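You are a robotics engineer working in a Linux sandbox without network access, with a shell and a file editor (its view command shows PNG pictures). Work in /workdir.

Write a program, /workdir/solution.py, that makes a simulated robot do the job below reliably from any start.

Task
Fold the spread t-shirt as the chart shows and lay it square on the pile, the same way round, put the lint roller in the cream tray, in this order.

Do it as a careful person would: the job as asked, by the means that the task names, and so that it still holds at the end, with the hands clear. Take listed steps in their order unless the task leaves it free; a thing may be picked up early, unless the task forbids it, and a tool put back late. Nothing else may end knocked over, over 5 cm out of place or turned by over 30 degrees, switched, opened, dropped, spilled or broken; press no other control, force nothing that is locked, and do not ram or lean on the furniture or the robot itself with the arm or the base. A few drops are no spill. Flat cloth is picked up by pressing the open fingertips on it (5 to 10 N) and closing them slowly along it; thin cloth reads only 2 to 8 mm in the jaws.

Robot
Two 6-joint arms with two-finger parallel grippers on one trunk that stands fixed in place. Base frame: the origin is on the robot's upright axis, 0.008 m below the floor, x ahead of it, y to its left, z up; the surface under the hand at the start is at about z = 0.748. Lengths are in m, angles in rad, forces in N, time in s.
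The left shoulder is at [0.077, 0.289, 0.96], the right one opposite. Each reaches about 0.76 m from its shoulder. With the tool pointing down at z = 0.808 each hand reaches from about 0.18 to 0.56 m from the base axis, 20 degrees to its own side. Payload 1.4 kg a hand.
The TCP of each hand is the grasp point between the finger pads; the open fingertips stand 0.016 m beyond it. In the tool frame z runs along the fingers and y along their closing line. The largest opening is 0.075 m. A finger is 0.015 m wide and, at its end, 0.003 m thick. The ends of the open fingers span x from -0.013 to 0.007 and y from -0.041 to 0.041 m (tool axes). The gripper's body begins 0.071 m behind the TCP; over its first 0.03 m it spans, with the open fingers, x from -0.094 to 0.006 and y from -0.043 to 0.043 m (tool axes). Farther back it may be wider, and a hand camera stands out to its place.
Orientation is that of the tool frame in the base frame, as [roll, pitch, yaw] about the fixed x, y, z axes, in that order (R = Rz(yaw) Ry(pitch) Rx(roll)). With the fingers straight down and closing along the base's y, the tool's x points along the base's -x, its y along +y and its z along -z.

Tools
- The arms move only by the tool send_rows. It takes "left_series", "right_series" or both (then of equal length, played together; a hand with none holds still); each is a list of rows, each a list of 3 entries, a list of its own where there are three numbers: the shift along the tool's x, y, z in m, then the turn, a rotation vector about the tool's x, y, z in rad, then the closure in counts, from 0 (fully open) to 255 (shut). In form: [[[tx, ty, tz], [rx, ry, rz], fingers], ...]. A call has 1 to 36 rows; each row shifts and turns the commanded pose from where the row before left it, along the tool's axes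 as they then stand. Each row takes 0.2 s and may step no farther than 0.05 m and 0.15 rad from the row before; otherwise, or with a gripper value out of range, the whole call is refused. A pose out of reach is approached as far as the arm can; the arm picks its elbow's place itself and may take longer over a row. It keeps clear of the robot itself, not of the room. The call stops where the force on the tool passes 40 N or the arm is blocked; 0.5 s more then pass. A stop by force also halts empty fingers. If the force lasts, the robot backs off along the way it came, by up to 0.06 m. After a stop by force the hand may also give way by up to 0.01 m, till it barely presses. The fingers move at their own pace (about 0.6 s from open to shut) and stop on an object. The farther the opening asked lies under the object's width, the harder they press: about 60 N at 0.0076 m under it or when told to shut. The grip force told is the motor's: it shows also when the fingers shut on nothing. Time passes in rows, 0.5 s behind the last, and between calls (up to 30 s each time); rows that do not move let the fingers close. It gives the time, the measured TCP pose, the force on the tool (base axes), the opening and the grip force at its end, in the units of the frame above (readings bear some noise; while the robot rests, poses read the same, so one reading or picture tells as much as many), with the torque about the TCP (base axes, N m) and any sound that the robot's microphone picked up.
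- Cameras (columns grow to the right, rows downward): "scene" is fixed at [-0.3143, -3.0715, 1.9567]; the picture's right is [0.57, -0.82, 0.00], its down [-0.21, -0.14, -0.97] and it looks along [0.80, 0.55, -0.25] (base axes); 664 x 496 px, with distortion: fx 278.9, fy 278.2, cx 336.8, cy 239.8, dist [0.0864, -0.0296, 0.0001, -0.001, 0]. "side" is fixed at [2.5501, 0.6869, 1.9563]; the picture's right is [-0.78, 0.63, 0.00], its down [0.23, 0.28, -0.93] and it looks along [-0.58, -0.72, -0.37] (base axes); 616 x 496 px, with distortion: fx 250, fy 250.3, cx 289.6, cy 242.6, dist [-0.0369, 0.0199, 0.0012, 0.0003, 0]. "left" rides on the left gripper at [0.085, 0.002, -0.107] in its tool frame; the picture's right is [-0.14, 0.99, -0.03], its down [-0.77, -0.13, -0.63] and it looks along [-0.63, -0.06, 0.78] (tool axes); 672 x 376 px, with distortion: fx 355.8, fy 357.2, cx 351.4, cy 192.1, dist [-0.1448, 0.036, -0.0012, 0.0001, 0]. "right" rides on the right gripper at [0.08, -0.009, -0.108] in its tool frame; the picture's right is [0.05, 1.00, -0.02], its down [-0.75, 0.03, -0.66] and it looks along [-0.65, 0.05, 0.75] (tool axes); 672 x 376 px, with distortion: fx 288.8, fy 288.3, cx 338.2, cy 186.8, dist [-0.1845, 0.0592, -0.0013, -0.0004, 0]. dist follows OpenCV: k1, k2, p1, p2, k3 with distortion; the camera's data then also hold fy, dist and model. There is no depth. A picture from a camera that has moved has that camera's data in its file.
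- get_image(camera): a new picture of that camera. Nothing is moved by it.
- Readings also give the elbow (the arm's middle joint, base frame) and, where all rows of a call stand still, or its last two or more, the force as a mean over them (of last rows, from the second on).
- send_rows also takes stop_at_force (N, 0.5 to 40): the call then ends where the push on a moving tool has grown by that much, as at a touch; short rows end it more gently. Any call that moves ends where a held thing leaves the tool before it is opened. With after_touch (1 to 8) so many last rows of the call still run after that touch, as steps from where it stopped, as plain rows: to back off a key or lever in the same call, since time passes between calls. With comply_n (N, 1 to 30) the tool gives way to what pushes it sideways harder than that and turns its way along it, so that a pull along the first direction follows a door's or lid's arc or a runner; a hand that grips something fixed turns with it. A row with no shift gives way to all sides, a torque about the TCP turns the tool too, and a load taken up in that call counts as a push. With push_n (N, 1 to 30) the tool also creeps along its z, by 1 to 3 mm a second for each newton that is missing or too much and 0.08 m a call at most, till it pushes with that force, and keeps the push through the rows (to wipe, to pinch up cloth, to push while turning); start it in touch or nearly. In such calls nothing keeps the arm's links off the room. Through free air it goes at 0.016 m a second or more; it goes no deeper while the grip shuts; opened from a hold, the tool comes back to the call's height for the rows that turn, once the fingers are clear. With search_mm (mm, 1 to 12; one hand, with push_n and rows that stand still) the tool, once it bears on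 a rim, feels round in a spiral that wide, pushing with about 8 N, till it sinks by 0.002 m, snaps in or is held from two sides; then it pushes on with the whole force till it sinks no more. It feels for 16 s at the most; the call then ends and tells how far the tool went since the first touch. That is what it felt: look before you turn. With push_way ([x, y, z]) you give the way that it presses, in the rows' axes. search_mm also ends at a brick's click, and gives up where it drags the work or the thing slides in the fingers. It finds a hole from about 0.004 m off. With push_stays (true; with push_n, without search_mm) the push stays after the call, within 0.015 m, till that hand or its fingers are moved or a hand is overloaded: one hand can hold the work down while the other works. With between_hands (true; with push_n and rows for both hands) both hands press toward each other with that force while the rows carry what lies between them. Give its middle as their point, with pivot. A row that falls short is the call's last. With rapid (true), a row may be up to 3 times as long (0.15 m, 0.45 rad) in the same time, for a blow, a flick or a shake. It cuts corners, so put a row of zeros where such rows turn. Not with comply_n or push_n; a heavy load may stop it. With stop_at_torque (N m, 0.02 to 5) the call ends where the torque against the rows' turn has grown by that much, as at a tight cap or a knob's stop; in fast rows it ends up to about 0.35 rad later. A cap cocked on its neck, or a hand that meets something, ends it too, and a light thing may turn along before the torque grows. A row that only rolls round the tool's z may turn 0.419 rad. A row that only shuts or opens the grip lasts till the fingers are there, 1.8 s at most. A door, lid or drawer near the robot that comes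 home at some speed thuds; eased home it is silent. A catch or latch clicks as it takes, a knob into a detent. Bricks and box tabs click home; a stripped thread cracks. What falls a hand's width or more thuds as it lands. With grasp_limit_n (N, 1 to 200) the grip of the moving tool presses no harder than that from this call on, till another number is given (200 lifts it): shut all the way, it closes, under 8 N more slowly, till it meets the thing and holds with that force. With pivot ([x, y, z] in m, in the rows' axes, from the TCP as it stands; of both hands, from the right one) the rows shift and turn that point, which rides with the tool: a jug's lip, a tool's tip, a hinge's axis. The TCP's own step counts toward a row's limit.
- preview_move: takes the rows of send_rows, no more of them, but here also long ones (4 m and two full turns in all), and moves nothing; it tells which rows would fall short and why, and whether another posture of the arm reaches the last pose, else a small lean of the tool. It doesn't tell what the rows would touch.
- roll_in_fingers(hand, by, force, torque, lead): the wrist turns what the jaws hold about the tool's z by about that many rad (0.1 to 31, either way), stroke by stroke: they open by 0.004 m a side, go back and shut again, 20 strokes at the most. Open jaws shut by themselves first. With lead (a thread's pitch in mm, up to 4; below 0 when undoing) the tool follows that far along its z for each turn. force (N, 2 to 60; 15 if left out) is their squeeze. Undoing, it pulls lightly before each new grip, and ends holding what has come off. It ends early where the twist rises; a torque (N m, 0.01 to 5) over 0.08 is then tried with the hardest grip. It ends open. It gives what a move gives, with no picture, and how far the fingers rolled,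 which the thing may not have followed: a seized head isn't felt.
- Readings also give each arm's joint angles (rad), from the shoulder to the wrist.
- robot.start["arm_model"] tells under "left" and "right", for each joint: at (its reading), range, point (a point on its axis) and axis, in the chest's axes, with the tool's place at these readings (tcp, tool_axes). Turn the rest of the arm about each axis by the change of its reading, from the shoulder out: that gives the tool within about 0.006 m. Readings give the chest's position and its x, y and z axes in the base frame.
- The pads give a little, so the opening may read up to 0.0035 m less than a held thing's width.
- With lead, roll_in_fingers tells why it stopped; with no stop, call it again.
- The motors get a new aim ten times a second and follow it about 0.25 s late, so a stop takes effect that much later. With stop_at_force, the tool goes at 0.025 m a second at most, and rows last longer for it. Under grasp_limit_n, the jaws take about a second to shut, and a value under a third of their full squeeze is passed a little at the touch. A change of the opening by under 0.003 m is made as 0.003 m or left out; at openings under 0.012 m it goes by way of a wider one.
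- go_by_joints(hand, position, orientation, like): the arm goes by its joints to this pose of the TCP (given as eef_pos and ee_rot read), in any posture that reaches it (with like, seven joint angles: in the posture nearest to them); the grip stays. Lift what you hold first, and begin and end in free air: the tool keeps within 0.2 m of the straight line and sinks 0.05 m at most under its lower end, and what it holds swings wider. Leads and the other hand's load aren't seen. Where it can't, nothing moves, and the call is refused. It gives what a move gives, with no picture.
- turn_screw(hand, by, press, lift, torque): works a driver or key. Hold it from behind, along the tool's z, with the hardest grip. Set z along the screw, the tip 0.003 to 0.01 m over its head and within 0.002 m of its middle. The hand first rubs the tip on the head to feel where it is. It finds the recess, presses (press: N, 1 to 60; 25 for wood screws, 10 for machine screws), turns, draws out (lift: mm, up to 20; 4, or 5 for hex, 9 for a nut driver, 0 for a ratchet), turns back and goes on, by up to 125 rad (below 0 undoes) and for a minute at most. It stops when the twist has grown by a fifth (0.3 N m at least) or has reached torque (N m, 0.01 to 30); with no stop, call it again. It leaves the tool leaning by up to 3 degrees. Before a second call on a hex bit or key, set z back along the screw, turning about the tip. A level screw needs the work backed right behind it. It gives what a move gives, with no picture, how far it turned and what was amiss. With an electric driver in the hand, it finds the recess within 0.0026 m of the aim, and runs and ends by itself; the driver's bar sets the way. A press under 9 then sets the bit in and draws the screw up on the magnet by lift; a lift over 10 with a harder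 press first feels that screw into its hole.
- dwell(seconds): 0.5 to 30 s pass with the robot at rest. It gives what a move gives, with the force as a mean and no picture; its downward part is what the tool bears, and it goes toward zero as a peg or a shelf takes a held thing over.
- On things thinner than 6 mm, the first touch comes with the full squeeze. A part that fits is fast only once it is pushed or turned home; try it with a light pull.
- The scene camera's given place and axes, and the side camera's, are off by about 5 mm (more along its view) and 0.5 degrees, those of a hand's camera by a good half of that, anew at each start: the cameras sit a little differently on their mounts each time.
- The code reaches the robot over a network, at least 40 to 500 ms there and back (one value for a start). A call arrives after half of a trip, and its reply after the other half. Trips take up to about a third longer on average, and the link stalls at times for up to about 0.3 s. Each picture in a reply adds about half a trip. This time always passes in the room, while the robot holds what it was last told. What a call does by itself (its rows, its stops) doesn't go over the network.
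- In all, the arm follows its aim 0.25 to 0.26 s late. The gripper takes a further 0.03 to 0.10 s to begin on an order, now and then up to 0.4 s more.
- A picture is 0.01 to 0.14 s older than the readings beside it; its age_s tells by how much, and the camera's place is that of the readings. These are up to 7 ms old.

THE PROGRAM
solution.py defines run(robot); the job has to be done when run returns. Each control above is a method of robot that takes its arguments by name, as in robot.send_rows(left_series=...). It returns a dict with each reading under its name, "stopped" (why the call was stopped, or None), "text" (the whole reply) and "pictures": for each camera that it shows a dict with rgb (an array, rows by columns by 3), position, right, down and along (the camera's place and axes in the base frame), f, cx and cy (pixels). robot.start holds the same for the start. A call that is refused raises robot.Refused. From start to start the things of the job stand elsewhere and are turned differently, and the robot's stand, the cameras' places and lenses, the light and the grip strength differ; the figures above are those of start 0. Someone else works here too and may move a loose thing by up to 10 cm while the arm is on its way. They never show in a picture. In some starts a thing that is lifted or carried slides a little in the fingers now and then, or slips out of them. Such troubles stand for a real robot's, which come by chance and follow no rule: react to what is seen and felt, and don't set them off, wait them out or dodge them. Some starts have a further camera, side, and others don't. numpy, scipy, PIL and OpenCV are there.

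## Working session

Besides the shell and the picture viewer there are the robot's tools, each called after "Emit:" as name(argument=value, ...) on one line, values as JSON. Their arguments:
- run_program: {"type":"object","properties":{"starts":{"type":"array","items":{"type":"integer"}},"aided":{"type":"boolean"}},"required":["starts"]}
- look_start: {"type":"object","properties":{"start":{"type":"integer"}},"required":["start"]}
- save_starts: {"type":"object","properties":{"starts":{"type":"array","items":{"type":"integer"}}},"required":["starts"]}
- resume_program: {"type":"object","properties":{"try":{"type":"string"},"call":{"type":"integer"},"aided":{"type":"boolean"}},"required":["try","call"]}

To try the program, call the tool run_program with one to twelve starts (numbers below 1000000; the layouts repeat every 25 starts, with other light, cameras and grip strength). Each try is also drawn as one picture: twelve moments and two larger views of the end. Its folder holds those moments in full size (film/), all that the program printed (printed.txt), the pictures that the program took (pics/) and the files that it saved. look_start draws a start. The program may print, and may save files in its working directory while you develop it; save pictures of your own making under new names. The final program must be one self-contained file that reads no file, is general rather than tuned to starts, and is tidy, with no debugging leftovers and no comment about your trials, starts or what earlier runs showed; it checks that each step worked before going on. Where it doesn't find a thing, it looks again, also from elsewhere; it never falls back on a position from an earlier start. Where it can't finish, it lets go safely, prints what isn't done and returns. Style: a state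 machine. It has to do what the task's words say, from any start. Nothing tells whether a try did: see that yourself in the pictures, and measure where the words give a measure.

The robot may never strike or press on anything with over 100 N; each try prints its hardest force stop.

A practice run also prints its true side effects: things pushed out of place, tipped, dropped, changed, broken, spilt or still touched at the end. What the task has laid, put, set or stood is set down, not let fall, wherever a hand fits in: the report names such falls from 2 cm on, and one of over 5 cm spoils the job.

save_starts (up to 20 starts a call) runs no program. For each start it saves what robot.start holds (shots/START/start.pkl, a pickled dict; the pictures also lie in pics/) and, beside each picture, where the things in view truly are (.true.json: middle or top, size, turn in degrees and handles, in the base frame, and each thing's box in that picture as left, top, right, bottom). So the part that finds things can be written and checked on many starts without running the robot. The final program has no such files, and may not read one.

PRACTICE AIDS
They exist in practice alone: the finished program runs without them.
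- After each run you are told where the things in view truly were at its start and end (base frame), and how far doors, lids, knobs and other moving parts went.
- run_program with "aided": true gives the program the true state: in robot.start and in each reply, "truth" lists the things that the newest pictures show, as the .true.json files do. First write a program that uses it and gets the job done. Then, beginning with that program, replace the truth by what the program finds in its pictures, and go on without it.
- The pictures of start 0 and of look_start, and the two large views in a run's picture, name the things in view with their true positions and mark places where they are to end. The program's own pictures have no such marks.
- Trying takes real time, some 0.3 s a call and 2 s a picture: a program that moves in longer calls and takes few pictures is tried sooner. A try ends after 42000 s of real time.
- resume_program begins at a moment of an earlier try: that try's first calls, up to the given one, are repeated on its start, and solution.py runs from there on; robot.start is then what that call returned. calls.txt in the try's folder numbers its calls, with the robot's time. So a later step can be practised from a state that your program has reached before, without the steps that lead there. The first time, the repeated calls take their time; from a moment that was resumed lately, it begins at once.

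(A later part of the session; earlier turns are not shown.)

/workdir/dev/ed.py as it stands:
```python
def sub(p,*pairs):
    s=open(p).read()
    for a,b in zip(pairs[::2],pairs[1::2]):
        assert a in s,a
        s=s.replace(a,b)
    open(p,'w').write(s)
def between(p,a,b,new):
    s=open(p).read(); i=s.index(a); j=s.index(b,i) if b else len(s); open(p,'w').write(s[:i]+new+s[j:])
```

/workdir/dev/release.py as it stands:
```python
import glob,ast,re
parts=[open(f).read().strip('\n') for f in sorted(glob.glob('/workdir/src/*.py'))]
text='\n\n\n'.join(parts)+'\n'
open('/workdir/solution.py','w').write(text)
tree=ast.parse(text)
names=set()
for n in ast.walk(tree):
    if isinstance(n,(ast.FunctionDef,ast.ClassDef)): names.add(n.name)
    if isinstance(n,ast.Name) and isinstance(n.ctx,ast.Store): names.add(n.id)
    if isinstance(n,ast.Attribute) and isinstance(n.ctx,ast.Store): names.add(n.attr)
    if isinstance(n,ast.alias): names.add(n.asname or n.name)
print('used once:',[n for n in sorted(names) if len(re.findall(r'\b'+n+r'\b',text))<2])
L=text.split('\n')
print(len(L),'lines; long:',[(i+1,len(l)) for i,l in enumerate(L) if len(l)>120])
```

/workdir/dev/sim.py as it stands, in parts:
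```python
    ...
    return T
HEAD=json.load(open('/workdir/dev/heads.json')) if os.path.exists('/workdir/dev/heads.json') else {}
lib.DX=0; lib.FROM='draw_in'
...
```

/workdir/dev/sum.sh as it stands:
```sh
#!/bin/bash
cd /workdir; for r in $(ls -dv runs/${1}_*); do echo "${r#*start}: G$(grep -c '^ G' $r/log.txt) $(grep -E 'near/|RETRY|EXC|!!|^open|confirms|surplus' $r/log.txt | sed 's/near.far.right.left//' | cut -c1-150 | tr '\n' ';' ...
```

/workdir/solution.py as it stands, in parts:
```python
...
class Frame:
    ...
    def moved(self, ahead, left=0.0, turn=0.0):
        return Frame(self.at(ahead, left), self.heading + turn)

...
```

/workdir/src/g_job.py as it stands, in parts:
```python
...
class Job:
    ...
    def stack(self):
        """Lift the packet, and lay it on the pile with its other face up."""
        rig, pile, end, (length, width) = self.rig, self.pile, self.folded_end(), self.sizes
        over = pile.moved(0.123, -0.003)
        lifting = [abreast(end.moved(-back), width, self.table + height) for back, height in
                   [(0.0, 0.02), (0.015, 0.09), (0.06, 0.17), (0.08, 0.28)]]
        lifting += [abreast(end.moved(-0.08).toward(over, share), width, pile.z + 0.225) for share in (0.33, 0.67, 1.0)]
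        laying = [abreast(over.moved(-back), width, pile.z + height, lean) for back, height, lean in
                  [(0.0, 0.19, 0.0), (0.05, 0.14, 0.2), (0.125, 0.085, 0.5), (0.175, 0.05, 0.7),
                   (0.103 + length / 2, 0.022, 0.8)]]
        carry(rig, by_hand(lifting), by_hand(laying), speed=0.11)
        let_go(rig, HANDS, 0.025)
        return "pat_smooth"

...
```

Emit:
run_program(starts=[157,182,163,188,173,198,190,180,183,187,191,184], aided=true)

```text
start 157: the program ran to its end; ended at 406 s after 233 calls; force stops 0; side effects: none; picture: runs/048_start157/film.png
truly, at the start (base frame, m): teal t-shirt middle [0.518, 0.146, 0.751], its own corners (two of the hem, then the upper outer ends) [[0.326, 0.356, 0.751], [0.258, 0.03, 0.751], [0.579, -0.125, 0.752], [0.682, 0.369, 0.752]], the middle of its top edge [0.717, 0.104, 0.751], 100% lying open; lint roller middle [0.306, -0.452, 0.769], turned -91.0 degrees; tee tray top [0.497, -0.365, 0.753], turned -107.0 degrees; folded teal t-shirt middle [0.315, -0.295, 0.799]; folded teal t-shirt middle [0.309, -0.294, 0.778]; folded teal t-shirt middle [0.316, -0.299, 0.759]; cream tray middle [0.497, -0.365, 0.764], turned -107.0 degrees; folding chart middle [0.721, -0.283, 0.882], turned -94.0 degrees
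truly, at the end (base frame, m): teal t-shirt middle [0.284, -0.298, 0.816], its own corners (two of the hem, then the upper outer ends) [[0.367, -0.271, 0.817], [0.35, -0.314, 0.822], [0.334, -0.244, 0.824], [0.338, -0.32, 0.816]], the middle of its top edge [0.409, -0.303, 0.811], 28% lying open; lint roller middle [0.306, -0.452, 0.769], turned -91.0 degrees; tee tray top [0.497, -0.365, 0.753], turned -107.0 degrees; folded teal t-shirt middle [0.314, -0.294, 0.796]; folded teal t-shirt middle [0.308, -0.294, 0.777]; folded teal t-shirt middle [0.316, -0.299, 0.758]; cream tray middle [0.497, -0.365, 0.764], turned -107.0 degrees; folding chart middle [0.721, -0.283, 0.882], turned -94.0 degrees
The shirt lies on the pile, within 22 mm of its edges.

start 182: the program ran to its end; ended at 426 s after 269 calls; force stops 0; side effects: none; picture: runs/048_start182/film.png
truly, at the start (base frame, m): teal t-shirt middle [0.518, 0.146, 0.751], its own corners (two of the hem, then the upper outer ends) [[0.326, 0.356, 0.751], [0.258, 0.03, 0.751], [0.579, -0.125, 0.752], [0.682, 0.369, 0.752]], the middle of its top edge [0.717, 0.104, 0.751], 100% lying open; lint roller middle [0.306, -0.452, 0.769], turned -91.0 degrees; tee tray top [0.497, -0.365, 0.753], turned -107.0 degrees; folded teal t-shirt middle [0.315, -0.295, 0.799]; folded teal t-shirt middle [0.309, -0.294, 0.778]; folded teal t-shirt middle [0.316, -0.299, 0.759]; cream tray middle [0.497, -0.365, 0.764], turned -107.0 degrees; folding chart middle [0.721, -0.283, 0.882], turned -94.0 degrees
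truly, at the end (base frame, m): teal t-shirt middle [0.285, -0.295, 0.817], its own corners (two of the hem, then the upper outer ends) [[0.328, -0.249, 0.816], [0.362, -0.321, 0.818], [0.337, -0.247, 0.833], [0.351, -0.31, 0.813]], the middle of its top edge [0.404, -0.291, 0.811], 29% lying open; lint roller middle [0.499, -0.36, 0.773], turned -17.0 degrees; tee tray top [0.497, -0.365, 0.753], turned -107.0 degrees; folded teal t-shirt middle [0.314, -0.294, 0.797]; folded teal t-shirt middle [0.309, -0.294, 0.778]; folded teal t-shirt middle [0.316, -0.299, 0.758]; cream tray middle [0.497, -0.365, 0.764], turned -107.0 degrees; folding chart middle [0.721, -0.283, 0.882], turned -94.0 degrees
The shirt lies on the pile, within 17 mm of its edges.
The lint roller lies in the tray.

start 163: the program ran to its end; ended at 465 s after 269 calls; force stops 0; side effects: none; picture: runs/048_start163/film.png
truly, at the start (base frame, m): teal t-shirt middle [0.446, 0.258, 0.75], its own corners (two of the hem, then the upper outer ends) [[0.181, 0.364, 0.75], [0.261, 0.041, 0.75], [0.618, 0.041, 0.751], [0.497, 0.531, 0.751]], the middle of its top edge [0.643, 0.307, 0.75], 100% lying open; lint roller middle [0.356, -0.397, 0.769], turned -59.0 degrees; tee tray top [0.518, -0.239, 0.752], turned -86.0 degrees; folded teal t-shirt middle [0.33, -0.189, 0.798]; folded teal t-shirt middle [0.325, -0.188, 0.778]; folded teal t-shirt middle [0.331, -0.194, 0.758]; cream tray middle [0.518, -0.239, 0.763], turned -86.0 degrees; folding chart middle [0.731, -0.186, 0.881], turned -91.0 degrees
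truly, at the end (base frame, m): teal t-shirt middle [0.304, -0.187, 0.812], its own corners (two of the hem, then the upper outer ends) [[0.371, -0.144, 0.811], [0.39, -0.212, 0.806], [0.38, -0.141, 0.816], [0.34, -0.234, 0.811]], the middle of its top edge [0.429, -0.197, 0.81], 29% lying open; lint roller middle [0.515, -0.231, 0.773], turned 3.0 degrees; tee tray top [0.518, -0.239, 0.752], turned -86.0 degrees; folded teal t-shirt middle [0.329, -0.188, 0.793]; folded teal t-shirt middle [0.324, -0.187, 0.775]; folded teal t-shirt middle [0.331, -0.194, 0.757]; cream tray middle [0.518, -0.239, 0.763], turned -86.0 degrees; small pepper jelly jar middle [0.289, -0.678, 0.779], turned -120.0 degrees
The shirt lies on the pile, within 27 mm of its edges.
The lint roller lies in the tray.

start 188: the program ran to its end; ended at 359 s after 266 calls; force stops 0; side effects: none; picture: runs/048_start188/film.png
truly, at the start (base frame, m): teal t-shirt middle [0.446, 0.258, 0.75], its own corners (two of the hem, then the upper outer ends) [[0.181, 0.364, 0.75], [0.261, 0.041, 0.75], [0.618, 0.041, 0.751], [0.497, 0.531, 0.751]], the middle of its top edge [0.643, 0.307, 0.75], 100% lying open; lint roller middle [0.356, -0.397, 0.769], turned -59.0 degrees; tee tray top [0.518, -0.239, 0.752], turned -86.0 degrees; small pepper jelly jar middle [0.289, -0.678, 0.779], turned -120.0 degrees; folded teal t-shirt middle [0.33, -0.189, 0.798]; folded teal t-shirt middle [0.325, -0.188, 0.778]; folded teal t-shirt middle [0.331, -0.194, 0.758]; small fig jam jar middle [0.41, -0.736, 0.779], turned -108.0 degrees; small chow chow jar middle [0.264, -0.809, 0.779], turned -19.0 degrees; cream tray middle [0.518, -0.239, 0.763], turned -86.0 degrees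; small peach jam jar middle [0.399, -0.813, 0.779], turned -125.0 degrees; short divider middle [0.543, -0.735, 0.77], turned -143.0 degrees
truly, at the end (base frame, m): teal t-shirt middle [0.302, -0.188, 0.812], its own corners (two of the hem, then the upper outer ends) [[0.378, -0.177, 0.811], [0.387, -0.239, 0.805], [0.371, -0.143, 0.82], [0.348, -0.234, 0.813]], the middle of its top edge [0.424, -0.181, 0.81], 28% lying open; lint roller middle [0.514, -0.232, 0.773], turned 4.0 degrees; tee tray top [0.518, -0.239, 0.752], turned -86.0 degrees; folded teal t-shirt middle [0.329, -0.189, 0.794]; folded teal t-shirt middle [0.324, -0.188, 0.775]; folded teal t-shirt middle [0.331, -0.194, 0.757]; cream tray middle [0.518, -0.239, 0.763], turned -86.0 degrees; small pepper jelly jar middle [0.289, -0.678, 0.779], turned -120.0 degrees
The shirt lies on the pile, within 20 mm of its edges.
The lint roller lies in the tray.

start 173: the program ran to its end; ended at 335 s after 231 calls; force stops 0; side effects: none; picture: runs/048_start173/film.png
truly, at the start (base frame, m): teal t-shirt middle [0.497, 0.225, 0.741], its own corners (two of the hem, then the upper outer ends) [[0.263, 0.39, 0.741], [0.266, 0.057, 0.741], [0.613, -0.026, 0.742], [0.609, 0.479, 0.742]], the middle of its top edge [0.699, 0.227, 0.741], 100% lying open; lint roller middle [0.303, -0.471, 0.758], turned -56.0 degrees; tee tray top [0.503, -0.319, 0.743], turned -107.0 degrees; folded teal t-shirt middle [0.325, -0.228, 0.789]; folded teal t-shirt middle [0.32, -0.226, 0.768]; folded teal t-shirt middle [0.325, -0.233, 0.749]; cream tray middle [0.503, -0.319, 0.753], turned -107.0 degrees; folding chart middle [0.727, -0.327, 0.872], turned -81.0 degrees
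truly, at the end (base frame, m): teal t-shirt middle [0.292, -0.215, 0.805], its own corners (two of the hem, then the upper outer ends) [[0.362, -0.179, 0.804], [0.359, -0.264, 0.802], [0.368, -0.19, 0.815], [0.35, -0.25, 0.801]], the middle of its top edge [0.412, -0.25, 0.801], 29% lying open; lint roller middle [0.303, -0.471, 0.758], turned -56.0 degrees; tee tray top [0.503, -0.319, 0.743], turned -107.0 degrees; folded teal t-shirt middle [0.325, -0.227, 0.786]; folded teal t-shirt middle [0.32, -0.226, 0.767]; folded teal t-shirt middle [0.325, -0.232, 0.748]; cream tray middle [0.503, -0.319, 0.753], turned -107.0 degrees
The shirt lies on the pile, within 36 mm of its edges.

start 198: the program ran to its end; ended at 405 s after 269 calls; force stops 0; side effects: none; picture: runs/048_start198/film.png
truly, at the start (base frame, m): teal t-shirt middle [0.497, 0.225, 0.741], its own corners (two of the hem, then the upper outer ends) [[0.263, 0.39, 0.741], [0.266, 0.057, 0.741], [0.613, -0.026, 0.742], [0.609, 0.479, 0.742]], the middle of its top edge [0.699, 0.227, 0.741], 100% lying open; lint roller middle [0.303, -0.471, 0.758], turned -56.0 degrees; tee tray top [0.503, -0.319, 0.743], turned -107.0 degrees; folded teal t-shirt middle [0.325, -0.228, 0.789]; folded teal t-shirt middle [0.32, -0.226, 0.768]; folded teal t-shirt middle [0.325, -0.233, 0.749]; cream tray middle [0.503, -0.319, 0.753], turned -107.0 degrees; folding chart middle [0.727, -0.327, 0.872], turned -81.0 degrees
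truly, at the end (base frame, m): teal t-shirt middle [0.295, -0.23, 0.804], its own corners (two of the hem, then the upper outer ends) [[0.388, -0.202, 0.803], [0.384, -0.272, 0.803], [0.358, -0.204, 0.81], [0.318, -0.27, 0.801]], the middle of its top edge [0.409, -0.273, 0.801], 29% lying open; lint roller middle [0.503, -0.312, 0.762], turned -17.0 degrees; tee tray top [0.504, -0.319, 0.743], turned -107.0 degrees; folded teal t-shirt middle [0.323, -0.227, 0.785]; folded teal t-shirt middle [0.319, -0.226, 0.767]; folded teal t-shirt middle [0.325, -0.233, 0.748]; cream tray middle [0.504, -0.319, 0.753], turned -107.0 degrees
The shirt lies on the pile, within 25 mm of its edges.
The lint roller lies in the tray.

start 190: the program ran to its end; ended at 351 s after 228 calls; force stops 0; side effects: none; picture: runs/048_start190/film.png
truly, at the start (base frame, m): teal t-shirt middle [0.474, 0.208, 0.747], its own corners (two of the hem, then the upper outer ends) [[0.238, 0.369, 0.746], [0.247, 0.036, 0.747], [0.595, -0.041, 0.747], [0.582, 0.464, 0.747]], the middle of its top edge [0.676, 0.214, 0.746], 100% lying open; lint roller middle [0.334, -0.424, 0.766], turned -77.0 degrees; tee tray top [0.517, -0.263, 0.748], turned -87.0 degrees; folded teal t-shirt middle [0.313, -0.245, 0.794]; folded teal t-shirt middle [0.308, -0.245, 0.774]; folded teal t-shirt middle [0.314, -0.25, 0.754]; cream tray middle [0.517, -0.263, 0.758], turned -87.0 degrees
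truly, at the end (base frame, m): teal t-shirt middle [0.295, -0.235, 0.808], its own corners (two of the hem, then the upper outer ends) [[0.314, -0.242, 0.808], [0.388, -0.258, 0.802], [0.356, -0.188, 0.816], [0.338, -0.246, 0.804]], the middle of its top edge [0.405, -0.214, 0.806], 27% lying open; lint roller middle [0.334, -0.424, 0.766], turned -77.0 degrees; tee tray top [0.517, -0.263, 0.748], turned -87.0 degrees; folded teal t-shirt middle [0.31, -0.244, 0.788]; folded teal t-shirt middle [0.307, -0.244, 0.771]; folded teal t-shirt middle [0.314, -0.25, 0.753]; cream tray middle [0.517, -0.263, 0.758], turned -87.0 degrees; folding chart middle [0.725, -0.288, 0.877], turned -85.0 degrees
The shirt lies on the pile, within 15 mm of its edges.

start 180: the program ran to its end; ended at 340 s after 228 calls; force stops 0; side effects: none; picture: runs/048_start180/film.png
truly, at the start (base frame, m): teal t-shirt middle [0.49, 0.142, 0.749], its own corners (two of the hem, then the upper outer ends) [[0.261, 0.313, 0.748], [0.255, -0.02, 0.749], [0.6, -0.113, 0.749], [0.609, 0.392, 0.749]], the middle of its top edge [0.693, 0.138, 0.748], 100% lying open; lint roller middle [0.351, -0.447, 0.766], turned -79.0 degrees; tee tray top [0.564, -0.332, 0.751], turned -77.0 degrees; folded teal t-shirt middle [0.357, -0.245, 0.796]; folded teal t-shirt middle [0.351, -0.245, 0.776]; folded teal t-shirt middle [0.358, -0.25, 0.756]; cream tray middle [0.564, -0.332, 0.762], turned -77.0 degrees
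truly, at the end (base frame, m): teal t-shirt middle [0.348, -0.242, 0.806], its own corners (two of the hem, then the upper outer ends) [[0.415, -0.222, 0.802], [0.419, -0.266, 0.799], [0.419, -0.193, 0.811], [0.374, -0.242, 0.805]], the middle of its top edge [0.456, -0.202, 0.816], 26% lying open; lint roller middle [0.351, -0.447, 0.766], turned -79.0 degrees; tee tray top [0.564, -0.332, 0.751], turned -77.0 degrees; folded teal t-shirt middle [0.354, -0.245, 0.788]; folded teal t-shirt middle [0.35, -0.245, 0.771]; folded teal t-shirt middle [0.358, -0.25, 0.755]; cream tray middle [0.564, -0.332, 0.762], turned -77.0 degrees
The shirt lies on the pile, within 10 mm of its edges.

start 183: the program ran to its end; ended at 312 s after 228 calls; force stops 0; side effects: none; picture: runs/048_start183/film.png
truly, at the start (base frame, m): teal t-shirt middle [0.492, 0.148, 0.743], its own corners (two of the hem, then the upper outer ends) [[0.245, 0.291, 0.743], [0.278, -0.04, 0.743], [0.63, -0.092, 0.744], [0.581, 0.41, 0.744]], the middle of its top edge [0.694, 0.168, 0.743], 100% lying open; lint roller middle [0.353, -0.529, 0.762], turned -93.0 degrees; tee tray top [0.529, -0.357, 0.745], turned -91.0 degrees; folded teal t-shirt middle [0.341, -0.313, 0.791]; folded teal t-shirt middle [0.336, -0.312, 0.77]; folded teal t-shirt middle [0.342, -0.318, 0.751]; cream tray middle [0.529, -0.357, 0.757], turned -91.0 degrees; folding chart middle [0.738, -0.314, 0.874], turned -86.0 degrees
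truly, at the end (base frame, m): teal t-shirt middle [0.329, -0.306, 0.8], its own corners (two of the hem, then the upper outer ends) [[0.416, -0.271, 0.803], [0.426, -0.356, 0.803], [0.389, -0.261, 0.808], [0.359, -0.344, 0.798]], the middle of its top edge [0.443, -0.308, 0.801], 27% lying open; lint roller middle [0.353, -0.529, 0.762], turned -93.0 degrees; tee tray top [0.529, -0.357, 0.745], turned -91.0 degrees; folded teal t-shirt middle [0.341, -0.313, 0.783]; folded teal t-shirt middle [0.335, -0.312, 0.766]; folded teal t-shirt middle [0.342, -0.318, 0.749]; cream tray middle [0.529, -0.357, 0.757], turned -91.0 degrees
The shirt lies on the pile, within 8 mm of its edges.

start 187: the program ran to its end; ended at 325 s after 228 calls; force stops 0; side effects: none; picture: runs/048_start187/film.png
truly, at the start (base frame, m): teal t-shirt middle [0.527, 0.153, 0.746], its own corners (two of the hem, then the upper outer ends) [[0.279, 0.296, 0.746], [0.313, -0.036, 0.746], [0.666, -0.086, 0.747], [0.615, 0.416, 0.747]], the middle of its top edge [0.728, 0.174, 0.745], 100% lying open; lint roller middle [0.442, -0.466, 0.764], turned -83.0 degrees; tee tray top [0.608, -0.383, 0.748], turned -83.0 degrees; folded teal t-shirt middle [0.409, -0.207, 0.794]; folded teal t-shirt middle [0.404, -0.208, 0.773]; folded teal t-shirt middle [0.411, -0.212, 0.754]; cream tray middle [0.608, -0.383, 0.758], turned -83.0 degrees
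truly, at the end (base frame, m): teal t-shirt middle [0.396, -0.213, 0.808], its own corners (two of the hem, then the upper outer ends) [[0.453, -0.147, 0.798], [0.491, -0.24, 0.803], [0.447, -0.158, 0.814], [0.437, -0.246, 0.816]], the middle of its top edge [0.515, -0.19, 0.805], 29% lying open; lint roller middle [0.442, -0.466, 0.764], turned -83.0 degrees; tee tray top [0.608, -0.383, 0.748], turned -83.0 degrees; folded teal t-shirt middle [0.409, -0.207, 0.788]; folded teal t-shirt middle [0.403, -0.207, 0.771]; folded teal t-shirt middle [0.411, -0.211, 0.753]; cream tray middle [0.608, -0.383, 0.758], turned -83.0 degrees
The shirt lies on the pile, within 15 mm of its edges.

start 191: the program ran to its end; ended at 342 s after 228 calls; force stops 0; side effects: none; picture: runs/048_start191/film.png
truly, at the start (base frame, m): teal t-shirt middle [0.57, 0.212, 0.747], its own corners (two of the hem, then the upper outer ends) [[0.317, 0.344, 0.747], [0.365, 0.014, 0.747], [0.72, -0.021, 0.748], [0.647, 0.478, 0.748]], the middle of its top edge [0.771, 0.241, 0.747], 100% lying open; lint roller middle [0.469, -0.405, 0.764], turned -86.0 degrees; tee tray top [0.629, -0.272, 0.749], turned -82.0 degrees; folded teal t-shirt middle [0.439, -0.199, 0.795]; folded teal t-shirt middle [0.433, -0.199, 0.774]; folded teal t-shirt middle [0.44, -0.203, 0.755]; cream tray middle [0.629, -0.272, 0.761], turned -82.0 degrees
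truly, at the end (base frame, m): teal t-shirt middle [0.428, -0.202, 0.809], its own corners (two of the hem, then the upper outer ends) [[0.49, -0.172, 0.805], [0.511, -0.206, 0.807], [0.488, -0.162, 0.812], [0.485, -0.209, 0.811]], the middle of its top edge [0.539, -0.18, 0.806], 29% lying open; lint roller middle [0.469, -0.405, 0.764], turned -86.0 degrees; tee tray top [0.629, -0.272, 0.749], turned -82.0 degrees; folded teal t-shirt middle [0.438, -0.199, 0.79]; folded teal t-shirt middle [0.433, -0.199, 0.772]; folded teal t-shirt middle [0.44, -0.203, 0.754]; cream tray middle [0.629, -0.272, 0.761], turned -82.0 degrees
The shirt lies on the pile, within 13 mm of its edges.

start 184: the program ran to its end; ended at 429 s after 228 calls; force stops 0; side effects: none; picture: runs/048_start184/film.png
truly, at the start (base frame, m): teal t-shirt middle [0.447, 0.295, 0.743], its own corners (two of the hem, then the upper outer ends) [[0.17, 0.363, 0.743], [0.294, 0.054, 0.743], [0.647, 0.103, 0.744], [0.459, 0.572, 0.744]], the middle of its top edge [0.635, 0.37, 0.743], 100% lying open; lint roller middle [0.365, -0.348, 0.76], turned -66.0 degrees; tee tray top [0.541, -0.202, 0.745], turned -84.0 degrees; folded teal t-shirt middle [0.335, -0.158, 0.791]; folded teal t-shirt middle [0.33, -0.158, 0.771]; folded teal t-shirt middle [0.336, -0.163, 0.751]; cream tray middle [0.541, -0.202, 0.757], turned -84.0 degrees
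truly, at the end (base frame, m): teal t-shirt middle [0.318, -0.156, 0.802], its own corners (two of the hem, then the upper outer ends) [[0.391, -0.115, 0.8], [0.381, -0.22, 0.809], [0.378, -0.112, 0.808], [0.372, -0.181, 0.8]], the middle of its top edge [0.439, -0.147, 0.803], 29% lying open; lint roller middle [0.365, -0.348, 0.76], turned -66.0 degrees; tee tray top [0.541, -0.202, 0.745], turned -84.0 degrees; folded teal t-shirt middle [0.334, -0.158, 0.785]; folded teal t-shirt middle [0.329, -0.158, 0.767]; folded teal t-shirt middle [0.336, -0.163, 0.75]; cream tray middle [0.541, -0.202, 0.757], turned -84.0 degrees; small fig jam jar middle [0.403, -0.653, 0.769], turned -22.0 degrees; small pepper jelly jar middle [0.323, -0.676, 0.769], turned -110.0 degrees
The shirt lies on the pile, within 9 mm of its edges.
```

```bash
cd /workdir; for f in runs/048_*/log.txt; do echo "== ${f:14:3}"; grep -E 'RETRY|EXC|!!' $f | cut -c1-150; sed -n '/^take_packet/,$p' $f | grep -E 'shut l|^ \*|lean|guard|^near' | sed 's/near.far.right.left//; s/ mean.*n3//; s/^\( \* [a-z]*\|\) *\[[^]]*\]/\1/' | tr '\n' '|' | cut -c1-520; echo; done
```

```text
== 157
 shut l7.0[-2, 0, 1] r8.6[1, -3, -4]| * laid centre [-28, -1] neck 1 top 52 neckx 98|  lean [0.12, -0.38] [0.37, 0.64]|  guard ["would fall short: row 1 (row 1: the arm would meet the robot's body; short by 0.017 m and 0.105 rad;"]|  guard ["would fall short: row 1 (row 1: the arm would meet the robot's body; short by 0.01 m and 0.105 rad; "]| * free centre [-29, -2] neck -6 top 40 neckx 103|  guard ["l short: row 2, 3, 4, 5 (row 2: the arm would meet the robot's body; short by 0.013 m and 0.087 rad;"]|  guard ["ld

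== 163
 shut l7.5[-4, 0, 1] r6.5[-1, -6, -3]| * laid centre [-24, 0] neck 4 top 44 neckx 103|  lean [0.19, -0.42] [0.25, 0.85]|  guard ["row 1, 2, 3, 4, 5, 6, 7 (row 1: the arm would meet the robot's body; short by 0.004 m and 0.035 rad;"]|  guard ["ow 4, 5, 6, 7, 8, 9, 10 (row 4: the arm would meet the robot's body; short by 0.023 m and 0.733 rad;"]|  guard ["ld fall short: row 4, 5 (row 4: the arm would meet the robot's body; short by 0.005 m and 0.14 rad; "]| * free centre [-24, 0] neck 3 top 37 neckx 107| centre [-25,

== 173
 shut l7.6[-5, -1, 3] r6.0[2, -3, -5]| * laid centre [-30, 5] neck 1 top 55 neckx 93|  lean [0.14, -0.53] [0.04, 0.63]|  guard ["fall short: row 1, 2, 3 (row 1: the arm would meet the robot's body; short by 0.015 m and 0.105 rad;"]|  guard ["would fall short: row 4 (row 4: the arm would meet the robot's body; short by 0.003 m and 0.122 rad;"]| * free centre [-34, 5] neck 1 top 34 neckx 96|  guard ["fall short: row 1, 2, 3 (row 1: the arm would meet the robot's body; short by 0.004 m and 0.087 rad;"]| centre [-35, 6

== 180
 shut l8.5[-4, 1, 0] r5.2[3, -4, -3]| * laid centre [-7, 4] neck 26 top 39 neckx 107|  lean [0.4, -0.3] [0.66, 0.57]| * free centre [-7, 5] neck 26 top 39 neckx 111| centre [-6, 5] neck 25 top 24 | seen [-1, 4, 5, -9, 24] -1| centre [-5, 4] neck 25 top 24 | seen [1, 4, 9, -6, 20] -1|

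== 182
 shut l7.5[-3, -1, 0] r7.5[0, -1, 0]| * laid centre [-28, -1] neck 10 top 53 neckx 94|  lean [0.14, -0.41] [0.38, 0.66]|  guard ["ld fall short: row 1, 2 (row 1: the arm would meet the robot's body; short by 0.017 m and 0.157 rad;"]| * free centre [-29, 1] neck 9 top 36 neckx 97|  guard ["fall short: row 2, 3, 4 (row 2: the arm would meet the robot's body; short by 0.015 m and 0.14 rad; "]|  guard ["would fall short: row 2 (row 2: the arm would meet the robot's body; short by 0.003 m and 0.017 rad;"]| centre [-29, 

== 183
 shut l7.7[-1, 2, -3] r4.8[-1, 3, -1]| * laid centre [-12, 7] neck 5 top 41 neckx 92|  lean [0.31, -0.42] [0.54, 0.52]| * free centre [-12, 7] neck 4 top 32 neckx 98| centre [-12, 7] neck 7 top 21 | seen [-1, 3, 6, 8, 16] 0| centre [-12, 7] neck 6 top 22 | seen [2, 3, 8, 8, 12] 0|

== 184
 shut l6.8[-2, 2, -1] r7.1[0, -1, 0]| * laid centre [-16, 3] neck 6 top 46 neckx 103|  lean [0.25, -0.35] [0.44, 0.65]| * free centre [-17, 3] neck 5 top 30 neckx 105| centre [-16, 3] neck 2 top 20 | seen [-2, 3, 13, 12, 16] 0| centre [-16, 3] neck 2 top 20 | seen [-1, 3, 10, 12, 16] 0|

== 187
 shut l6.2[0, -1, 2] r6.7[-3, 0, 2]| * laid centre [-17, -4] neck 1 top 40 neckx 104|  lean [0.82, -0.27] [0.66, 0.64]| * free centre [-17, -4] neck 3 top 38 neckx 109| centre [-15, -3] neck 2 top 24 | seen [-1, -5, 13, 12, 20] -3| centre [-14, -3] neck 1 top 24 | seen [2, -5, 15, 12, 16] -2|

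== 188
 shut l7.7[-2, 0, 1] r6.5[2, 2, 1]| * laid centre [-24, -1] neck 7 top 49 neckx 99|  lean [0.2, -0.41] [0.27, 0.84]| * free centre [-26, 1] neck 7 top 31 neckx 102| centre [-27, 1] neck 6 top 22 | seen [-13, 0, 13, 8, 20] 0|

== 190
 shut l9.3[-4, -2, 3] r6.9[5, -3, -2]| * laid centre [-16, 8] neck 24 top 46 neckx 91|  lean [0.13, -0.37] [0.27, 0.77]| * free centre [-15, 10] neck 23 top 40 neckx 96| centre [-15, 10] neck 24 top 28 | seen [-4, 7, 3, 9, 16] 2| centre [-14, 10] neck 23 top 28 | seen [-3, 7, 3, 9, 16] 2|

== 191
 shut l6.9[-3, 1, 3] r6.7[1, -2, -1]| * laid centre [-15, -2] neck 12 top 40 neckx 96|  lean [0.87, -0.26] [0.68, 0.59]| * free centre [-13, -1] neck 8 top 35 neckx 98| centre [-10, -1] neck 6 top 25 | seen [-1, -2, 7, 18, 20] -1| centre [-10, -1] neck 5 top 26 | seen [0, -2, 6, 18, 20] -1|

== 198
   !! call 172 ["right hand out of reach, approached as far as the arm can: row 1 (row 1: the arm would meet the robot's body; short by 0.011 m and 0.
 shut l8.1[-6, 0, 2] r7.0[-1, -4, -4]| * laid centre [-24, -8] neck -15 top 51 neckx 91|  lean [0.16, -0.56] [0.09, 0.63]| * free centre [-26, -8] neck -14 top 34 neckx 96| centre [-27, -8] neck -15 top 25 | seen [-13, -10, 11, 14, 20] -4|
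```

```bash
cd /workdir; cat > /tmp/e.py <<'E'
import sys; sys.path.insert(0,'/workdir/dev')
from ed import *
sub('/workdir/src/g_job.py',
'''        over = pile.moved(0.123, -0.003)
''','''        over = pile.moved(0.123, -0.003)
        # Near the trunk the hands have to stay upright, and the end that they hold comes down farther back.
        stroke = length / 2 + np.interp(pile.origin[0], (0.32, 0.37), (0.09, 0.101))
''','''(0.175, 0.05, 0.7),
                   (0.103 + length / 2, 0.022, 0.8)]]''','''(stroke - 0.038, 0.05, 0.7),
                   (stroke, 0.022, 0.8)]]''')
E
python3 /tmp/e.py; (cd dev; python3 sim.py | grep -v '^The ' | tail -7 | cut -c1-120); python3 dev/release.py; wc -l solution.py; grep -nE 'truth|pickle|open\(|say\(' solution.py; cp solution.py old/solution_049.py; cp -r src old/src11
```

```text
4
bad
0 near 0.265 pile [ 0.39 -0.24] -27 t 261 jump 0.42 clear -0.012 cpu 4 ok
0 near 0.265 pile [ 0.39 -0.24] -27 t 261 jump 0.42 clear -0.012 cpu 4 ok
1 near 0.287 pile [ 0.46 -0.23] -6 t 257 jump 0.45 clear -0.001 cpu 4 ok
7 near 0.265 pile [ 0.32 -0.3 ] 4 t 260 jump 0.42 clear -0.002 cpu 4 ok
16 near 0.278 pile [ 0.44 -0.2 ] 12 t 258 jump 0.44 clear -0.010 cpu 4 ok
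used once: ['ARMPIT', 'SHOULDER']
1481 lines; long: []
1480 solution.py
```

Emit:
run_program(starts=[212,213,214,215,216,217,218,219,220,221,222,223])

```text
start 212: the program ran to its end; ended at 372 s after 264 calls; force stops 0; side effects: none; picture: runs/049_start212/film.png
truly, at the start (base frame, m): teal t-shirt middle [0.527, 0.153, 0.746], its own corners (two of the hem, then the upper outer ends) [[0.279, 0.296, 0.746], [0.313, -0.036, 0.746], [0.666, -0.086, 0.747], [0.615, 0.416, 0.747]], the middle of its top edge [0.728, 0.174, 0.745], 100% lying open; lint roller middle [0.442, -0.466, 0.764], turned -83.0 degrees; tee tray top [0.608, -0.382, 0.748], turned -83.0 degrees; folded teal t-shirt middle [0.409, -0.207, 0.794]; folded teal t-shirt middle [0.404, -0.208, 0.773]; folded teal t-shirt middle [0.411, -0.211, 0.754]; small fig jam jar middle [0.431, -0.785, 0.773], turned -28.0 degrees; small pepper jelly jar middle [0.314, -0.851, 0.773], turned -114.0 degrees
truly, at the end (base frame, m): teal t-shirt middle [0.392, -0.214, 0.807], its own corners (two of the hem, then the upper outer ends) [[0.444, -0.168, 0.802], [0.495, -0.224, 0.802], [0.444, -0.157, 0.812], [0.443, -0.248, 0.807]], the middle of its top edge [0.51, -0.183, 0.805], 29% lying open; lint roller middle [0.603, -0.379, 0.768], turned 5.0 degrees; tee tray top [0.608, -0.382, 0.748], turned -83.0 degrees; folded teal t-shirt middle [0.408, -0.207, 0.788]; folded teal t-shirt middle [0.403, -0.207, 0.771]; folded teal t-shirt middle [0.411, -0.211, 0.753]; cream tray middle [0.608, -0.382, 0.758], turned -83.0 degrees
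The shirt lies on the pile, within 9 mm of its edges.
The lint roller lies in the tray.

start 213: the program ran to its end; ended at 379 s after 264 calls; force stops 0; side effects: none; picture: runs/049_start213/film.png
truly, at the start (base frame, m): teal t-shirt middle [0.446, 0.258, 0.75], its own corners (two of the hem, then the upper outer ends) [[0.181, 0.364, 0.75], [0.261, 0.041, 0.75], [0.618, 0.041, 0.751], [0.497, 0.531, 0.751]], the middle of its top edge [0.643, 0.307, 0.75], 100% lying open; lint roller middle [0.356, -0.397, 0.769], turned -59.0 degrees; tee tray top [0.518, -0.239, 0.752], turned -86.0 degrees; folded teal t-shirt middle [0.33, -0.189, 0.798]; folded teal t-shirt middle [0.325, -0.188, 0.778]; folded teal t-shirt middle [0.331, -0.194, 0.758]; cream tray middle [0.518, -0.239, 0.763], turned -86.0 degrees; folding chart middle [0.731, -0.186, 0.881], turned -91.0 degrees
truly, at the end (base frame, m): teal t-shirt middle [0.318, -0.186, 0.811], its own corners (two of the hem, then the upper outer ends) [[0.367, -0.181, 0.808], [0.413, -0.211, 0.806], [0.372, -0.137, 0.822], [0.353, -0.234, 0.808]], the middle of its top edge [0.44, -0.196, 0.809], 28% lying open; lint roller middle [0.515, -0.234, 0.773], turned 3.0 degrees; tee tray top [0.518, -0.239, 0.752], turned -86.0 degrees; folded teal t-shirt middle [0.329, -0.188, 0.792]; folded teal t-shirt middle [0.324, -0.188, 0.774]; folded teal t-shirt middle [0.331, -0.194, 0.757]; cream tray middle [0.518, -0.239, 0.763], turned -86.0 degrees; small pepper jelly jar middle [0.289, -0.678, 0.779], turned -120.0 degrees
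The shirt lies on the pile, within 14 mm of its edges.
The lint roller lies in the tray.

start 214: the program ran to its end; ended at 441 s after 267 calls; force stops 0; side effects: none; picture: runs/049_start214/film.png
truly, at the start (base frame, m): teal t-shirt middle [0.532, 0.113, 0.749], its own corners (two of the hem, then the upper outer ends) [[0.286, 0.257, 0.748], [0.317, -0.074, 0.749], [0.67, -0.127, 0.749], [0.623, 0.375, 0.75]], the middle of its top edge [0.734, 0.132, 0.748], 100% lying open; lint roller middle [0.315, -0.514, 0.765], turned -108.0 degrees; tee tray top [0.531, -0.429, 0.751], turned -101.0 degrees; folded teal t-shirt middle [0.326, -0.335, 0.796]; folded teal t-shirt middle [0.321, -0.333, 0.776]; folded teal t-shirt middle [0.326, -0.34, 0.756]; cream tray middle [0.531, -0.429, 0.763], turned -101.0 degrees; folding chart middle [0.715, -0.384, 0.879], turned -98.0 degrees
truly, at the end (base frame, m): teal t-shirt middle [0.32, -0.33, 0.809], its own corners (two of the hem, then the upper outer ends) [[0.404, -0.311, 0.811], [0.397, -0.356, 0.805], [0.386, -0.293, 0.818], [0.355, -0.366, 0.807]], the middle of its top edge [0.439, -0.355, 0.807], 29% lying open; lint roller middle [0.528, -0.422, 0.77], turned -11.0 degrees; tee tray top [0.531, -0.429, 0.751], turned -101.0 degrees; folded teal t-shirt middle [0.325, -0.334, 0.79]; folded teal t-shirt middle [0.32, -0.333, 0.773]; folded teal t-shirt middle [0.326, -0.34, 0.755]; cream tray middle [0.531, -0.429, 0.763], turned -101.0 degrees; folding chart middle [0.715, -0.384, 0.879], turned -98.0 degrees
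The shirt lies on the pile, within 9 mm of its edges.
The lint roller lies in the tray.

start 215: the program ran to its end; ended at 388 s after 264 calls; force stops 0; side effects: none; picture: runs/049_start215/film.png
truly, at the start (base frame, m): teal t-shirt middle [0.474, 0.208, 0.747], its own corners (two of the hem, then the upper outer ends) [[0.238, 0.369, 0.746], [0.247, 0.036, 0.747], [0.595, -0.041, 0.747], [0.582, 0.464, 0.747]], the middle of its top edge [0.676, 0.214, 0.746], 100% lying open; lint roller middle [0.334, -0.424, 0.766], turned -77.0 degrees; tee tray top [0.517, -0.263, 0.748], turned -87.0 degrees; folded teal t-shirt middle [0.313, -0.245, 0.794]; folded teal t-shirt middle [0.308, -0.245, 0.774]; folded teal t-shirt middle [0.314, -0.25, 0.754]; cream tray middle [0.517, -0.263, 0.758], turned -87.0 degrees
truly, at the end (base frame, m): teal t-shirt middle [0.307, -0.238, 0.808], its own corners (two of the hem, then the upper outer ends) [[0.369, -0.212, 0.803], [0.38, -0.257, 0.804], [0.365, -0.185, 0.812], [0.334, -0.275, 0.806]], the middle of its top edge [0.43, -0.224, 0.806], 28% lying open; lint roller middle [0.522, -0.258, 0.769], turned 1.0 degrees; tee tray top [0.517, -0.263, 0.748], turned -87.0 degrees; folded teal t-shirt middle [0.312, -0.245, 0.789]; folded teal t-shirt middle [0.307, -0.245, 0.771]; folded teal t-shirt middle [0.314, -0.25, 0.753]; cream tray middle [0.517, -0.263, 0.758], turned -87.0 degrees; folding chart middle [0.725, -0.288, 0.877], turned -85.0 degrees
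The shirt lies on the pile, within 13 mm of its edges.
The lint roller lies in the tray.

start 216: the program ran to its end; ended at 555 s after 429 calls; force stops 0; side effects: none; picture: runs/049_start216/film.png
truly, at the start (base frame, m): teal t-shirt middle [0.57, 0.212, 0.747], its own corners (two of the hem, then the upper outer ends) [[0.317, 0.344, 0.747], [0.365, 0.014, 0.747], [0.72, -0.021, 0.748], [0.647, 0.478, 0.748]], the middle of its top edge [0.771, 0.241, 0.747], 100% lying open; lint roller middle [0.469, -0.405, 0.764], turned -86.0 degrees; tee tray top [0.629, -0.272, 0.749], turned -82.0 degrees; folded teal t-shirt middle [0.439, -0.199, 0.795]; folded teal t-shirt middle [0.433, -0.199, 0.774]; folded teal t-shirt middle [0.44, -0.203, 0.755]; cream tray middle [0.629, -0.272, 0.761], turned -82.0 degrees
truly, at the end (base frame, m): teal t-shirt middle [0.429, -0.2, 0.81], its own corners (two of the hem, then the upper outer ends) [[0.495, -0.163, 0.815], [0.516, -0.202, 0.804], [0.485, -0.154, 0.822], [0.459, -0.238, 0.813]], the middle of its top edge [0.547, -0.186, 0.807], 29% lying open; lint roller middle [0.615, -0.288, 0.768], turned -170.0 degrees; tee tray top [0.605, -0.28, 0.749], turned -80.0 degrees; folded teal t-shirt middle [0.436, -0.199, 0.79]; folded teal t-shirt middle [0.431, -0.199, 0.772]; folded teal t-shirt middle [0.439, -0.204, 0.754]; cream tray middle [0.605, -0.28, 0.761], turned -80.0 degrees
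The shirt lies on the pile, within 17 mm of its edges.
lay_roller: the tray has been moved
lay_roller: the arms can't get to [[0.81, -0.17, 0.8]]
The lint roller lies in the tray.

start 217: the program ran to its end; ended at 429 s after 322 calls; force stops 0; side effects: none; picture: runs/049_start217/film.png
truly, at the start (base frame, m): teal t-shirt middle [0.567, 0.195, 0.743], its own corners (two of the hem, then the upper outer ends) [[0.312, 0.322, 0.743], [0.365, -0.007, 0.743], [0.721, -0.036, 0.744], [0.64, 0.462, 0.744]], the middle of its top edge [0.767, 0.227, 0.743], 100% lying open; lint roller middle [0.461, -0.47, 0.76], turned -80.0 degrees; tee tray top [0.643, -0.339, 0.745], turned -84.0 degrees; folded teal t-shirt middle [0.438, -0.182, 0.791]; folded teal t-shirt middle [0.432, -0.182, 0.77]; folded teal t-shirt middle [0.439, -0.187, 0.751]; cream tray middle [0.643, -0.339, 0.756], turned -84.0 degrees
truly, at the end (base frame, m): teal t-shirt middle [0.419, -0.183, 0.806], its own corners (two of the hem, then the upper outer ends) [[0.477, -0.148, 0.801], [0.498, -0.214, 0.8], [0.491, -0.137, 0.805], [0.458, -0.232, 0.804]], the middle of its top edge [0.54, -0.161, 0.803], 29% lying open; lint roller middle [0.639, -0.336, 0.764], turned -175.0 degrees; tee tray top [0.643, -0.339, 0.745], turned -84.0 degrees; folded teal t-shirt middle [0.437, -0.182, 0.787]; folded teal t-shirt middle [0.432, -0.181, 0.768]; folded teal t-shirt middle [0.439, -0.187, 0.75]; cream tray middle [0.643, -0.339, 0.756], turned -84.0 degrees
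The shirt lies on the pile, within 14 mm of its edges.
lay_roller: stopped in row 9 (right hand): the held thing left the tool; the commanded pose is now the measured one
take_roller: the right hand hasn't got a proper hold
The lint roller lies in the tray.

start 218: the program ran to its end; ended at 415 s after 296 calls; force stops 0; side effects: none; picture: runs/049_start218/film.png
truly, at the start (base frame, m): teal t-shirt middle [0.542, 0.233, 0.744], its own corners (two of the hem, then the upper outer ends) [[0.282, 0.352, 0.743], [0.346, 0.025, 0.744], [0.702, 0.007, 0.744], [0.606, 0.502, 0.744]], the middle of its top edge [0.741, 0.272, 0.743], 100% lying open; lint roller middle [0.43, -0.363, 0.76], turned -110.0 degrees; tee tray top [0.638, -0.268, 0.746], turned -84.0 degrees; small pepper jelly jar middle [0.46, -0.716, 0.769], turned -141.0 degrees; small fig jam jar middle [0.523, -0.665, 0.769], turned -14.0 degrees; small chow chow jar middle [0.406, -0.832, 0.769], turned -122.0 degrees; folded teal t-shirt middle [0.451, -0.153, 0.791]; folded teal t-shirt middle [0.446, -0.153, 0.771]; folded teal t-shirt middle [0.453, -0.158, 0.751]; small peach jam jar middle [0.549, -0.805, 0.769], turned -136.0 degrees; short divider middle [0.613, -0.749, 0.763], turned -76.0 degrees; small wild honey jar middle [0.47, -0.898, 0.769], turned -43.0 degrees; short divider middle [0.645, -0.741, 0.763], turned -76.0 degrees; divider stand middle [0.645, -0.741, 0.749], turned -76.0 degrees
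truly, at the end (base frame, m): teal t-shirt middle [0.441, -0.15, 0.804], its own corners (two of the hem, then the upper outer ends) [[0.509, -0.123, 0.8], [0.54, -0.154, 0.8], [0.497, -0.091, 0.81], [0.475, -0.203, 0.802]], the middle of its top edge [0.559, -0.126, 0.802], 27% lying open; lint roller middle [0.633, -0.268, 0.765], turned 3.0 degrees; tee tray top [0.637, -0.268, 0.746], turned -85.0 degrees; folded teal t-shirt middle [0.45, -0.153, 0.785]; folded teal t-shirt middle [0.445, -0.153, 0.767]; folded teal t-shirt middle [0.453, -0.158, 0.75]; cream tray middle [0.637, -0.268, 0.758], turned -85.0 degrees
The shirt lies on the pile, within 9 mm of its edges.
The lint roller lies in the tray.

start 219: the program ran to its end; ended at 353 s after 264 calls; force stops 0; side effects: none; picture: runs/049_start219/film.png
truly, at the start (base frame, m): teal t-shirt middle [0.563, 0.21, 0.74], its own corners (two of the hem, then the upper outer ends) [[0.29, 0.295, 0.739], [0.396, -0.021, 0.74], [0.751, 0.007, 0.74], [0.591, 0.486, 0.74]], the middle of its top edge [0.755, 0.274, 0.739], 100% lying open; lint roller middle [0.403, -0.402, 0.757], turned -68.0 degrees; tee tray top [0.6, -0.289, 0.741], turned -104.0 degrees; folded teal t-shirt middle [0.395, -0.22, 0.787]; folded teal t-shirt middle [0.389, -0.22, 0.767]; folded teal t-shirt middle [0.396, -0.225, 0.747]; cream tray middle [0.6, -0.289, 0.753], turned -104.0 degrees
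truly, at the end (base frame, m): teal t-shirt middle [0.372, -0.222, 0.803], its own corners (two of the hem, then the upper outer ends) [[0.42, -0.184, 0.8], [0.452, -0.26, 0.8], [0.432, -0.173, 0.803], [0.425, -0.266, 0.803]], the middle of its top edge [0.496, -0.237, 0.799], 28% lying open; lint roller middle [0.596, -0.287, 0.761], turned -13.0 degrees; tee tray top [0.6, -0.289, 0.741], turned -104.0 degrees; folded teal t-shirt middle [0.393, -0.22, 0.783]; folded teal t-shirt middle [0.389, -0.22, 0.765]; folded teal t-shirt middle [0.396, -0.225, 0.747]; cream tray middle [0.6, -0.289, 0.753], turned -104.0 degrees
The shirt lies on the pile, within 19 mm of its edges.
The lint roller lies in the tray.

start 220: the program ran to its end; ended at 363 s after 264 calls; force stops 0; side effects: none; picture: runs/049_start220/film.png
truly, at the start (base frame, m): teal t-shirt middle [0.536, 0.228, 0.744], its own corners (two of the hem, then the upper outer ends) [[0.271, 0.333, 0.743], [0.352, 0.01, 0.744], [0.706, 0.01, 0.743], [0.587, 0.5, 0.744]], the middle of its top edge [0.733, 0.276, 0.743], 100% lying open; lint roller middle [0.434, -0.417, 0.76], turned -96.0 degrees; tee tray top [0.619, -0.265, 0.746], turned -71.0 degrees; folded teal t-shirt middle [0.397, -0.181, 0.791]; folded teal t-shirt middle [0.394, -0.186, 0.771]; folded teal t-shirt middle [0.401, -0.182, 0.751]; cream tray middle [0.619, -0.265, 0.757], turned -71.0 degrees
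truly, at the end (base frame, m): teal t-shirt middle [0.393, -0.195, 0.806], its own corners (two of the hem, then the upper outer ends) [[0.39, -0.098, 0.8], [0.457, -0.129, 0.807], [0.352, -0.132, 0.814], [0.453, -0.174, 0.808]], the middle of its top edge [0.438, -0.088, 0.803], 27% lying open; lint roller middle [0.611, -0.258, 0.764], turned 18.0 degrees; tee tray top [0.619, -0.265, 0.746], turned -71.0 degrees; folded teal t-shirt middle [0.396, -0.183, 0.787]; folded teal t-shirt middle [0.393, -0.187, 0.769]; folded teal t-shirt middle [0.401, -0.183, 0.751]; cream tray middle [0.619, -0.265, 0.757], turned -71.0 degrees
The shirt lies on the pile, within 7 mm of its edges.
The lint roller lies in the tray.

start 221: the program ran to its end; ended at 401 s after 292 calls; force stops 0; side effects: none; picture: runs/049_start221/film.png
truly, at the start (base frame, m): teal t-shirt middle [0.562, 0.276, 0.749], its own corners (two of the hem, then the upper outer ends) [[0.294, 0.375, 0.749], [0.383, 0.054, 0.749], [0.739, 0.063, 0.75], [0.604, 0.55, 0.75]], the middle of its top edge [0.757, 0.33, 0.749], 100% lying open; lint roller middle [0.386, -0.342, 0.765], turned -112.0 degrees; tee tray top [0.443, -0.468, 0.751], turned 8.0 degrees; small pepper jelly jar middle [0.398, -0.714, 0.777], turned -110.0 degrees; cream tray middle [0.443, -0.468, 0.762], turned 8.0 degrees; small fig jam jar middle [0.511, -0.689, 0.777], turned -102.0 degrees; small chow chow jar middle [0.392, -0.806, 0.777], turned -68.0 degrees; folded teal t-shirt middle [0.432, -0.163, 0.797]; small peach jam jar middle [0.488, -0.786, 0.777], turned -141.0 degrees; folded teal t-shirt middle [0.427, -0.163, 0.777]; folded teal t-shirt middle [0.433, -0.168, 0.757];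 short divider middle [0.571, -0.811, 0.769], turned -106.0 degrees; short divider middle [0.603, -0.82, 0.769], turned -106.0 degrees
truly, at the end (base frame, m): teal t-shirt middle [0.413, -0.168, 0.812], its own corners (two of the hem, then the upper outer ends) [[0.457, -0.14, 0.81], [0.509, -0.203, 0.804], [0.483, -0.12, 0.811], [0.449, -0.22, 0.81]], the middle of its top edge [0.541, -0.157, 0.809], 29% lying open; lint roller middle [0.451, -0.476, 0.769], turned -82.0 degrees; tee tray top [0.443, -0.468, 0.751], turned 8.0 degrees; folded teal t-shirt middle [0.431, -0.163, 0.792]; folded teal t-shirt middle [0.426, -0.162, 0.774]; folded teal t-shirt middle [0.433, -0.168, 0.756]; cream tray middle [0.443, -0.468, 0.762], turned 8.0 degrees
The shirt lies on the pile, within 15 mm of its edges.
lay_roller: stopped in row 5 (right hand): the held thing left the tool; the commanded pose is now the measured one
The lint roller lies in the tray.

start 222: the program ran to its end; ended at 422 s after 294 calls; force stops 0; side effects: none; picture: runs/049_start222/film.png
truly, at the start (base frame, m): teal t-shirt middle [0.541, 0.242, 0.752], its own corners (two of the hem, then the upper outer ends) [[0.268, 0.324, 0.752], [0.376, 0.009, 0.752], [0.731, 0.041, 0.753], [0.567, 0.517, 0.753]], the middle of its top edge [0.733, 0.308, 0.751], 100% lying open; lint roller middle [0.406, -0.419, 0.769], turned -109.0 degrees; tee tray top [0.596, -0.268, 0.754], turned -83.0 degrees; folded teal t-shirt middle [0.402, -0.195, 0.8]; folded teal t-shirt middle [0.396, -0.196, 0.779]; folded teal t-shirt middle [0.403, -0.2, 0.76]; cream tray middle [0.596, -0.268, 0.765], turned -83.0 degrees
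truly, at the end (base frame, m): teal t-shirt middle [0.384, -0.202, 0.816], its own corners (two of the hem, then the upper outer ends) [[0.429, -0.199, 0.816], [0.456, -0.203, 0.808], [0.428, -0.145, 0.828], [0.421, -0.231, 0.819]], the middle of its top edge [0.503, -0.187, 0.812], 28% lying open; lint roller middle [0.59, -0.259, 0.773], turned -172.0 degrees; tee tray top [0.596, -0.268, 0.754], turned -83.0 degrees; folded teal t-shirt middle [0.4, -0.195, 0.795]; folded teal t-shirt middle [0.395, -0.196, 0.777]; folded teal t-shirt middle [0.403, -0.2, 0.759]; cream tray middle [0.596, -0.268, 0.765], turned -83.0 degrees
The shirt lies on the pile, within 13 mm of its edges.
take_roller: the right hand hasn't got a proper hold
The lint roller lies in the tray.

start 223: the program ran to its end; ended at 383 s after 264 calls; force stops 0; side effects: none; picture: runs/049_start223/film.png
truly, at the start (base frame, m): teal t-shirt middle [0.497, 0.225, 0.741], its own corners (two of the hem, then the upper outer ends) [[0.263, 0.39, 0.741], [0.266, 0.057, 0.741], [0.613, -0.026, 0.742], [0.609, 0.479, 0.742]], the middle of its top edge [0.699, 0.227, 0.741], 100% lying open; lint roller middle [0.303, -0.471, 0.758], turned -56.0 degrees; tee tray top [0.503, -0.319, 0.743], turned -107.0 degrees; folded teal t-shirt middle [0.325, -0.228, 0.789]; folded teal t-shirt middle [0.32, -0.226, 0.768]; folded teal t-shirt middle [0.325, -0.233, 0.749]; cream tray middle [0.503, -0.319, 0.753], turned -107.0 degrees; folding chart middle [0.727, -0.327, 0.872], turned -81.0 degrees
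truly, at the end (base frame, m): teal t-shirt middle [0.308, -0.226, 0.806], its own corners (two of the hem, then the upper outer ends) [[0.363, -0.212, 0.807], [0.391, -0.267, 0.8], [0.379, -0.19, 0.812], [0.345, -0.285, 0.805]], the middle of its top edge [0.426, -0.256, 0.801], 29% lying open; lint roller middle [0.503, -0.313, 0.762], turned -17.0 degrees; tee tray top [0.503, -0.319, 0.743], turned -107.0 degrees; folded teal t-shirt middle [0.324, -0.227, 0.786]; folded teal t-shirt middle [0.319, -0.226, 0.767]; folded teal t-shirt middle [0.325, -0.232, 0.748]; cream tray middle [0.503, -0.319, 0.753], turned -107.0 degrees
The shirt lies on the pile, within 15 mm of its edges.
The lint roller lies in the tray.
```

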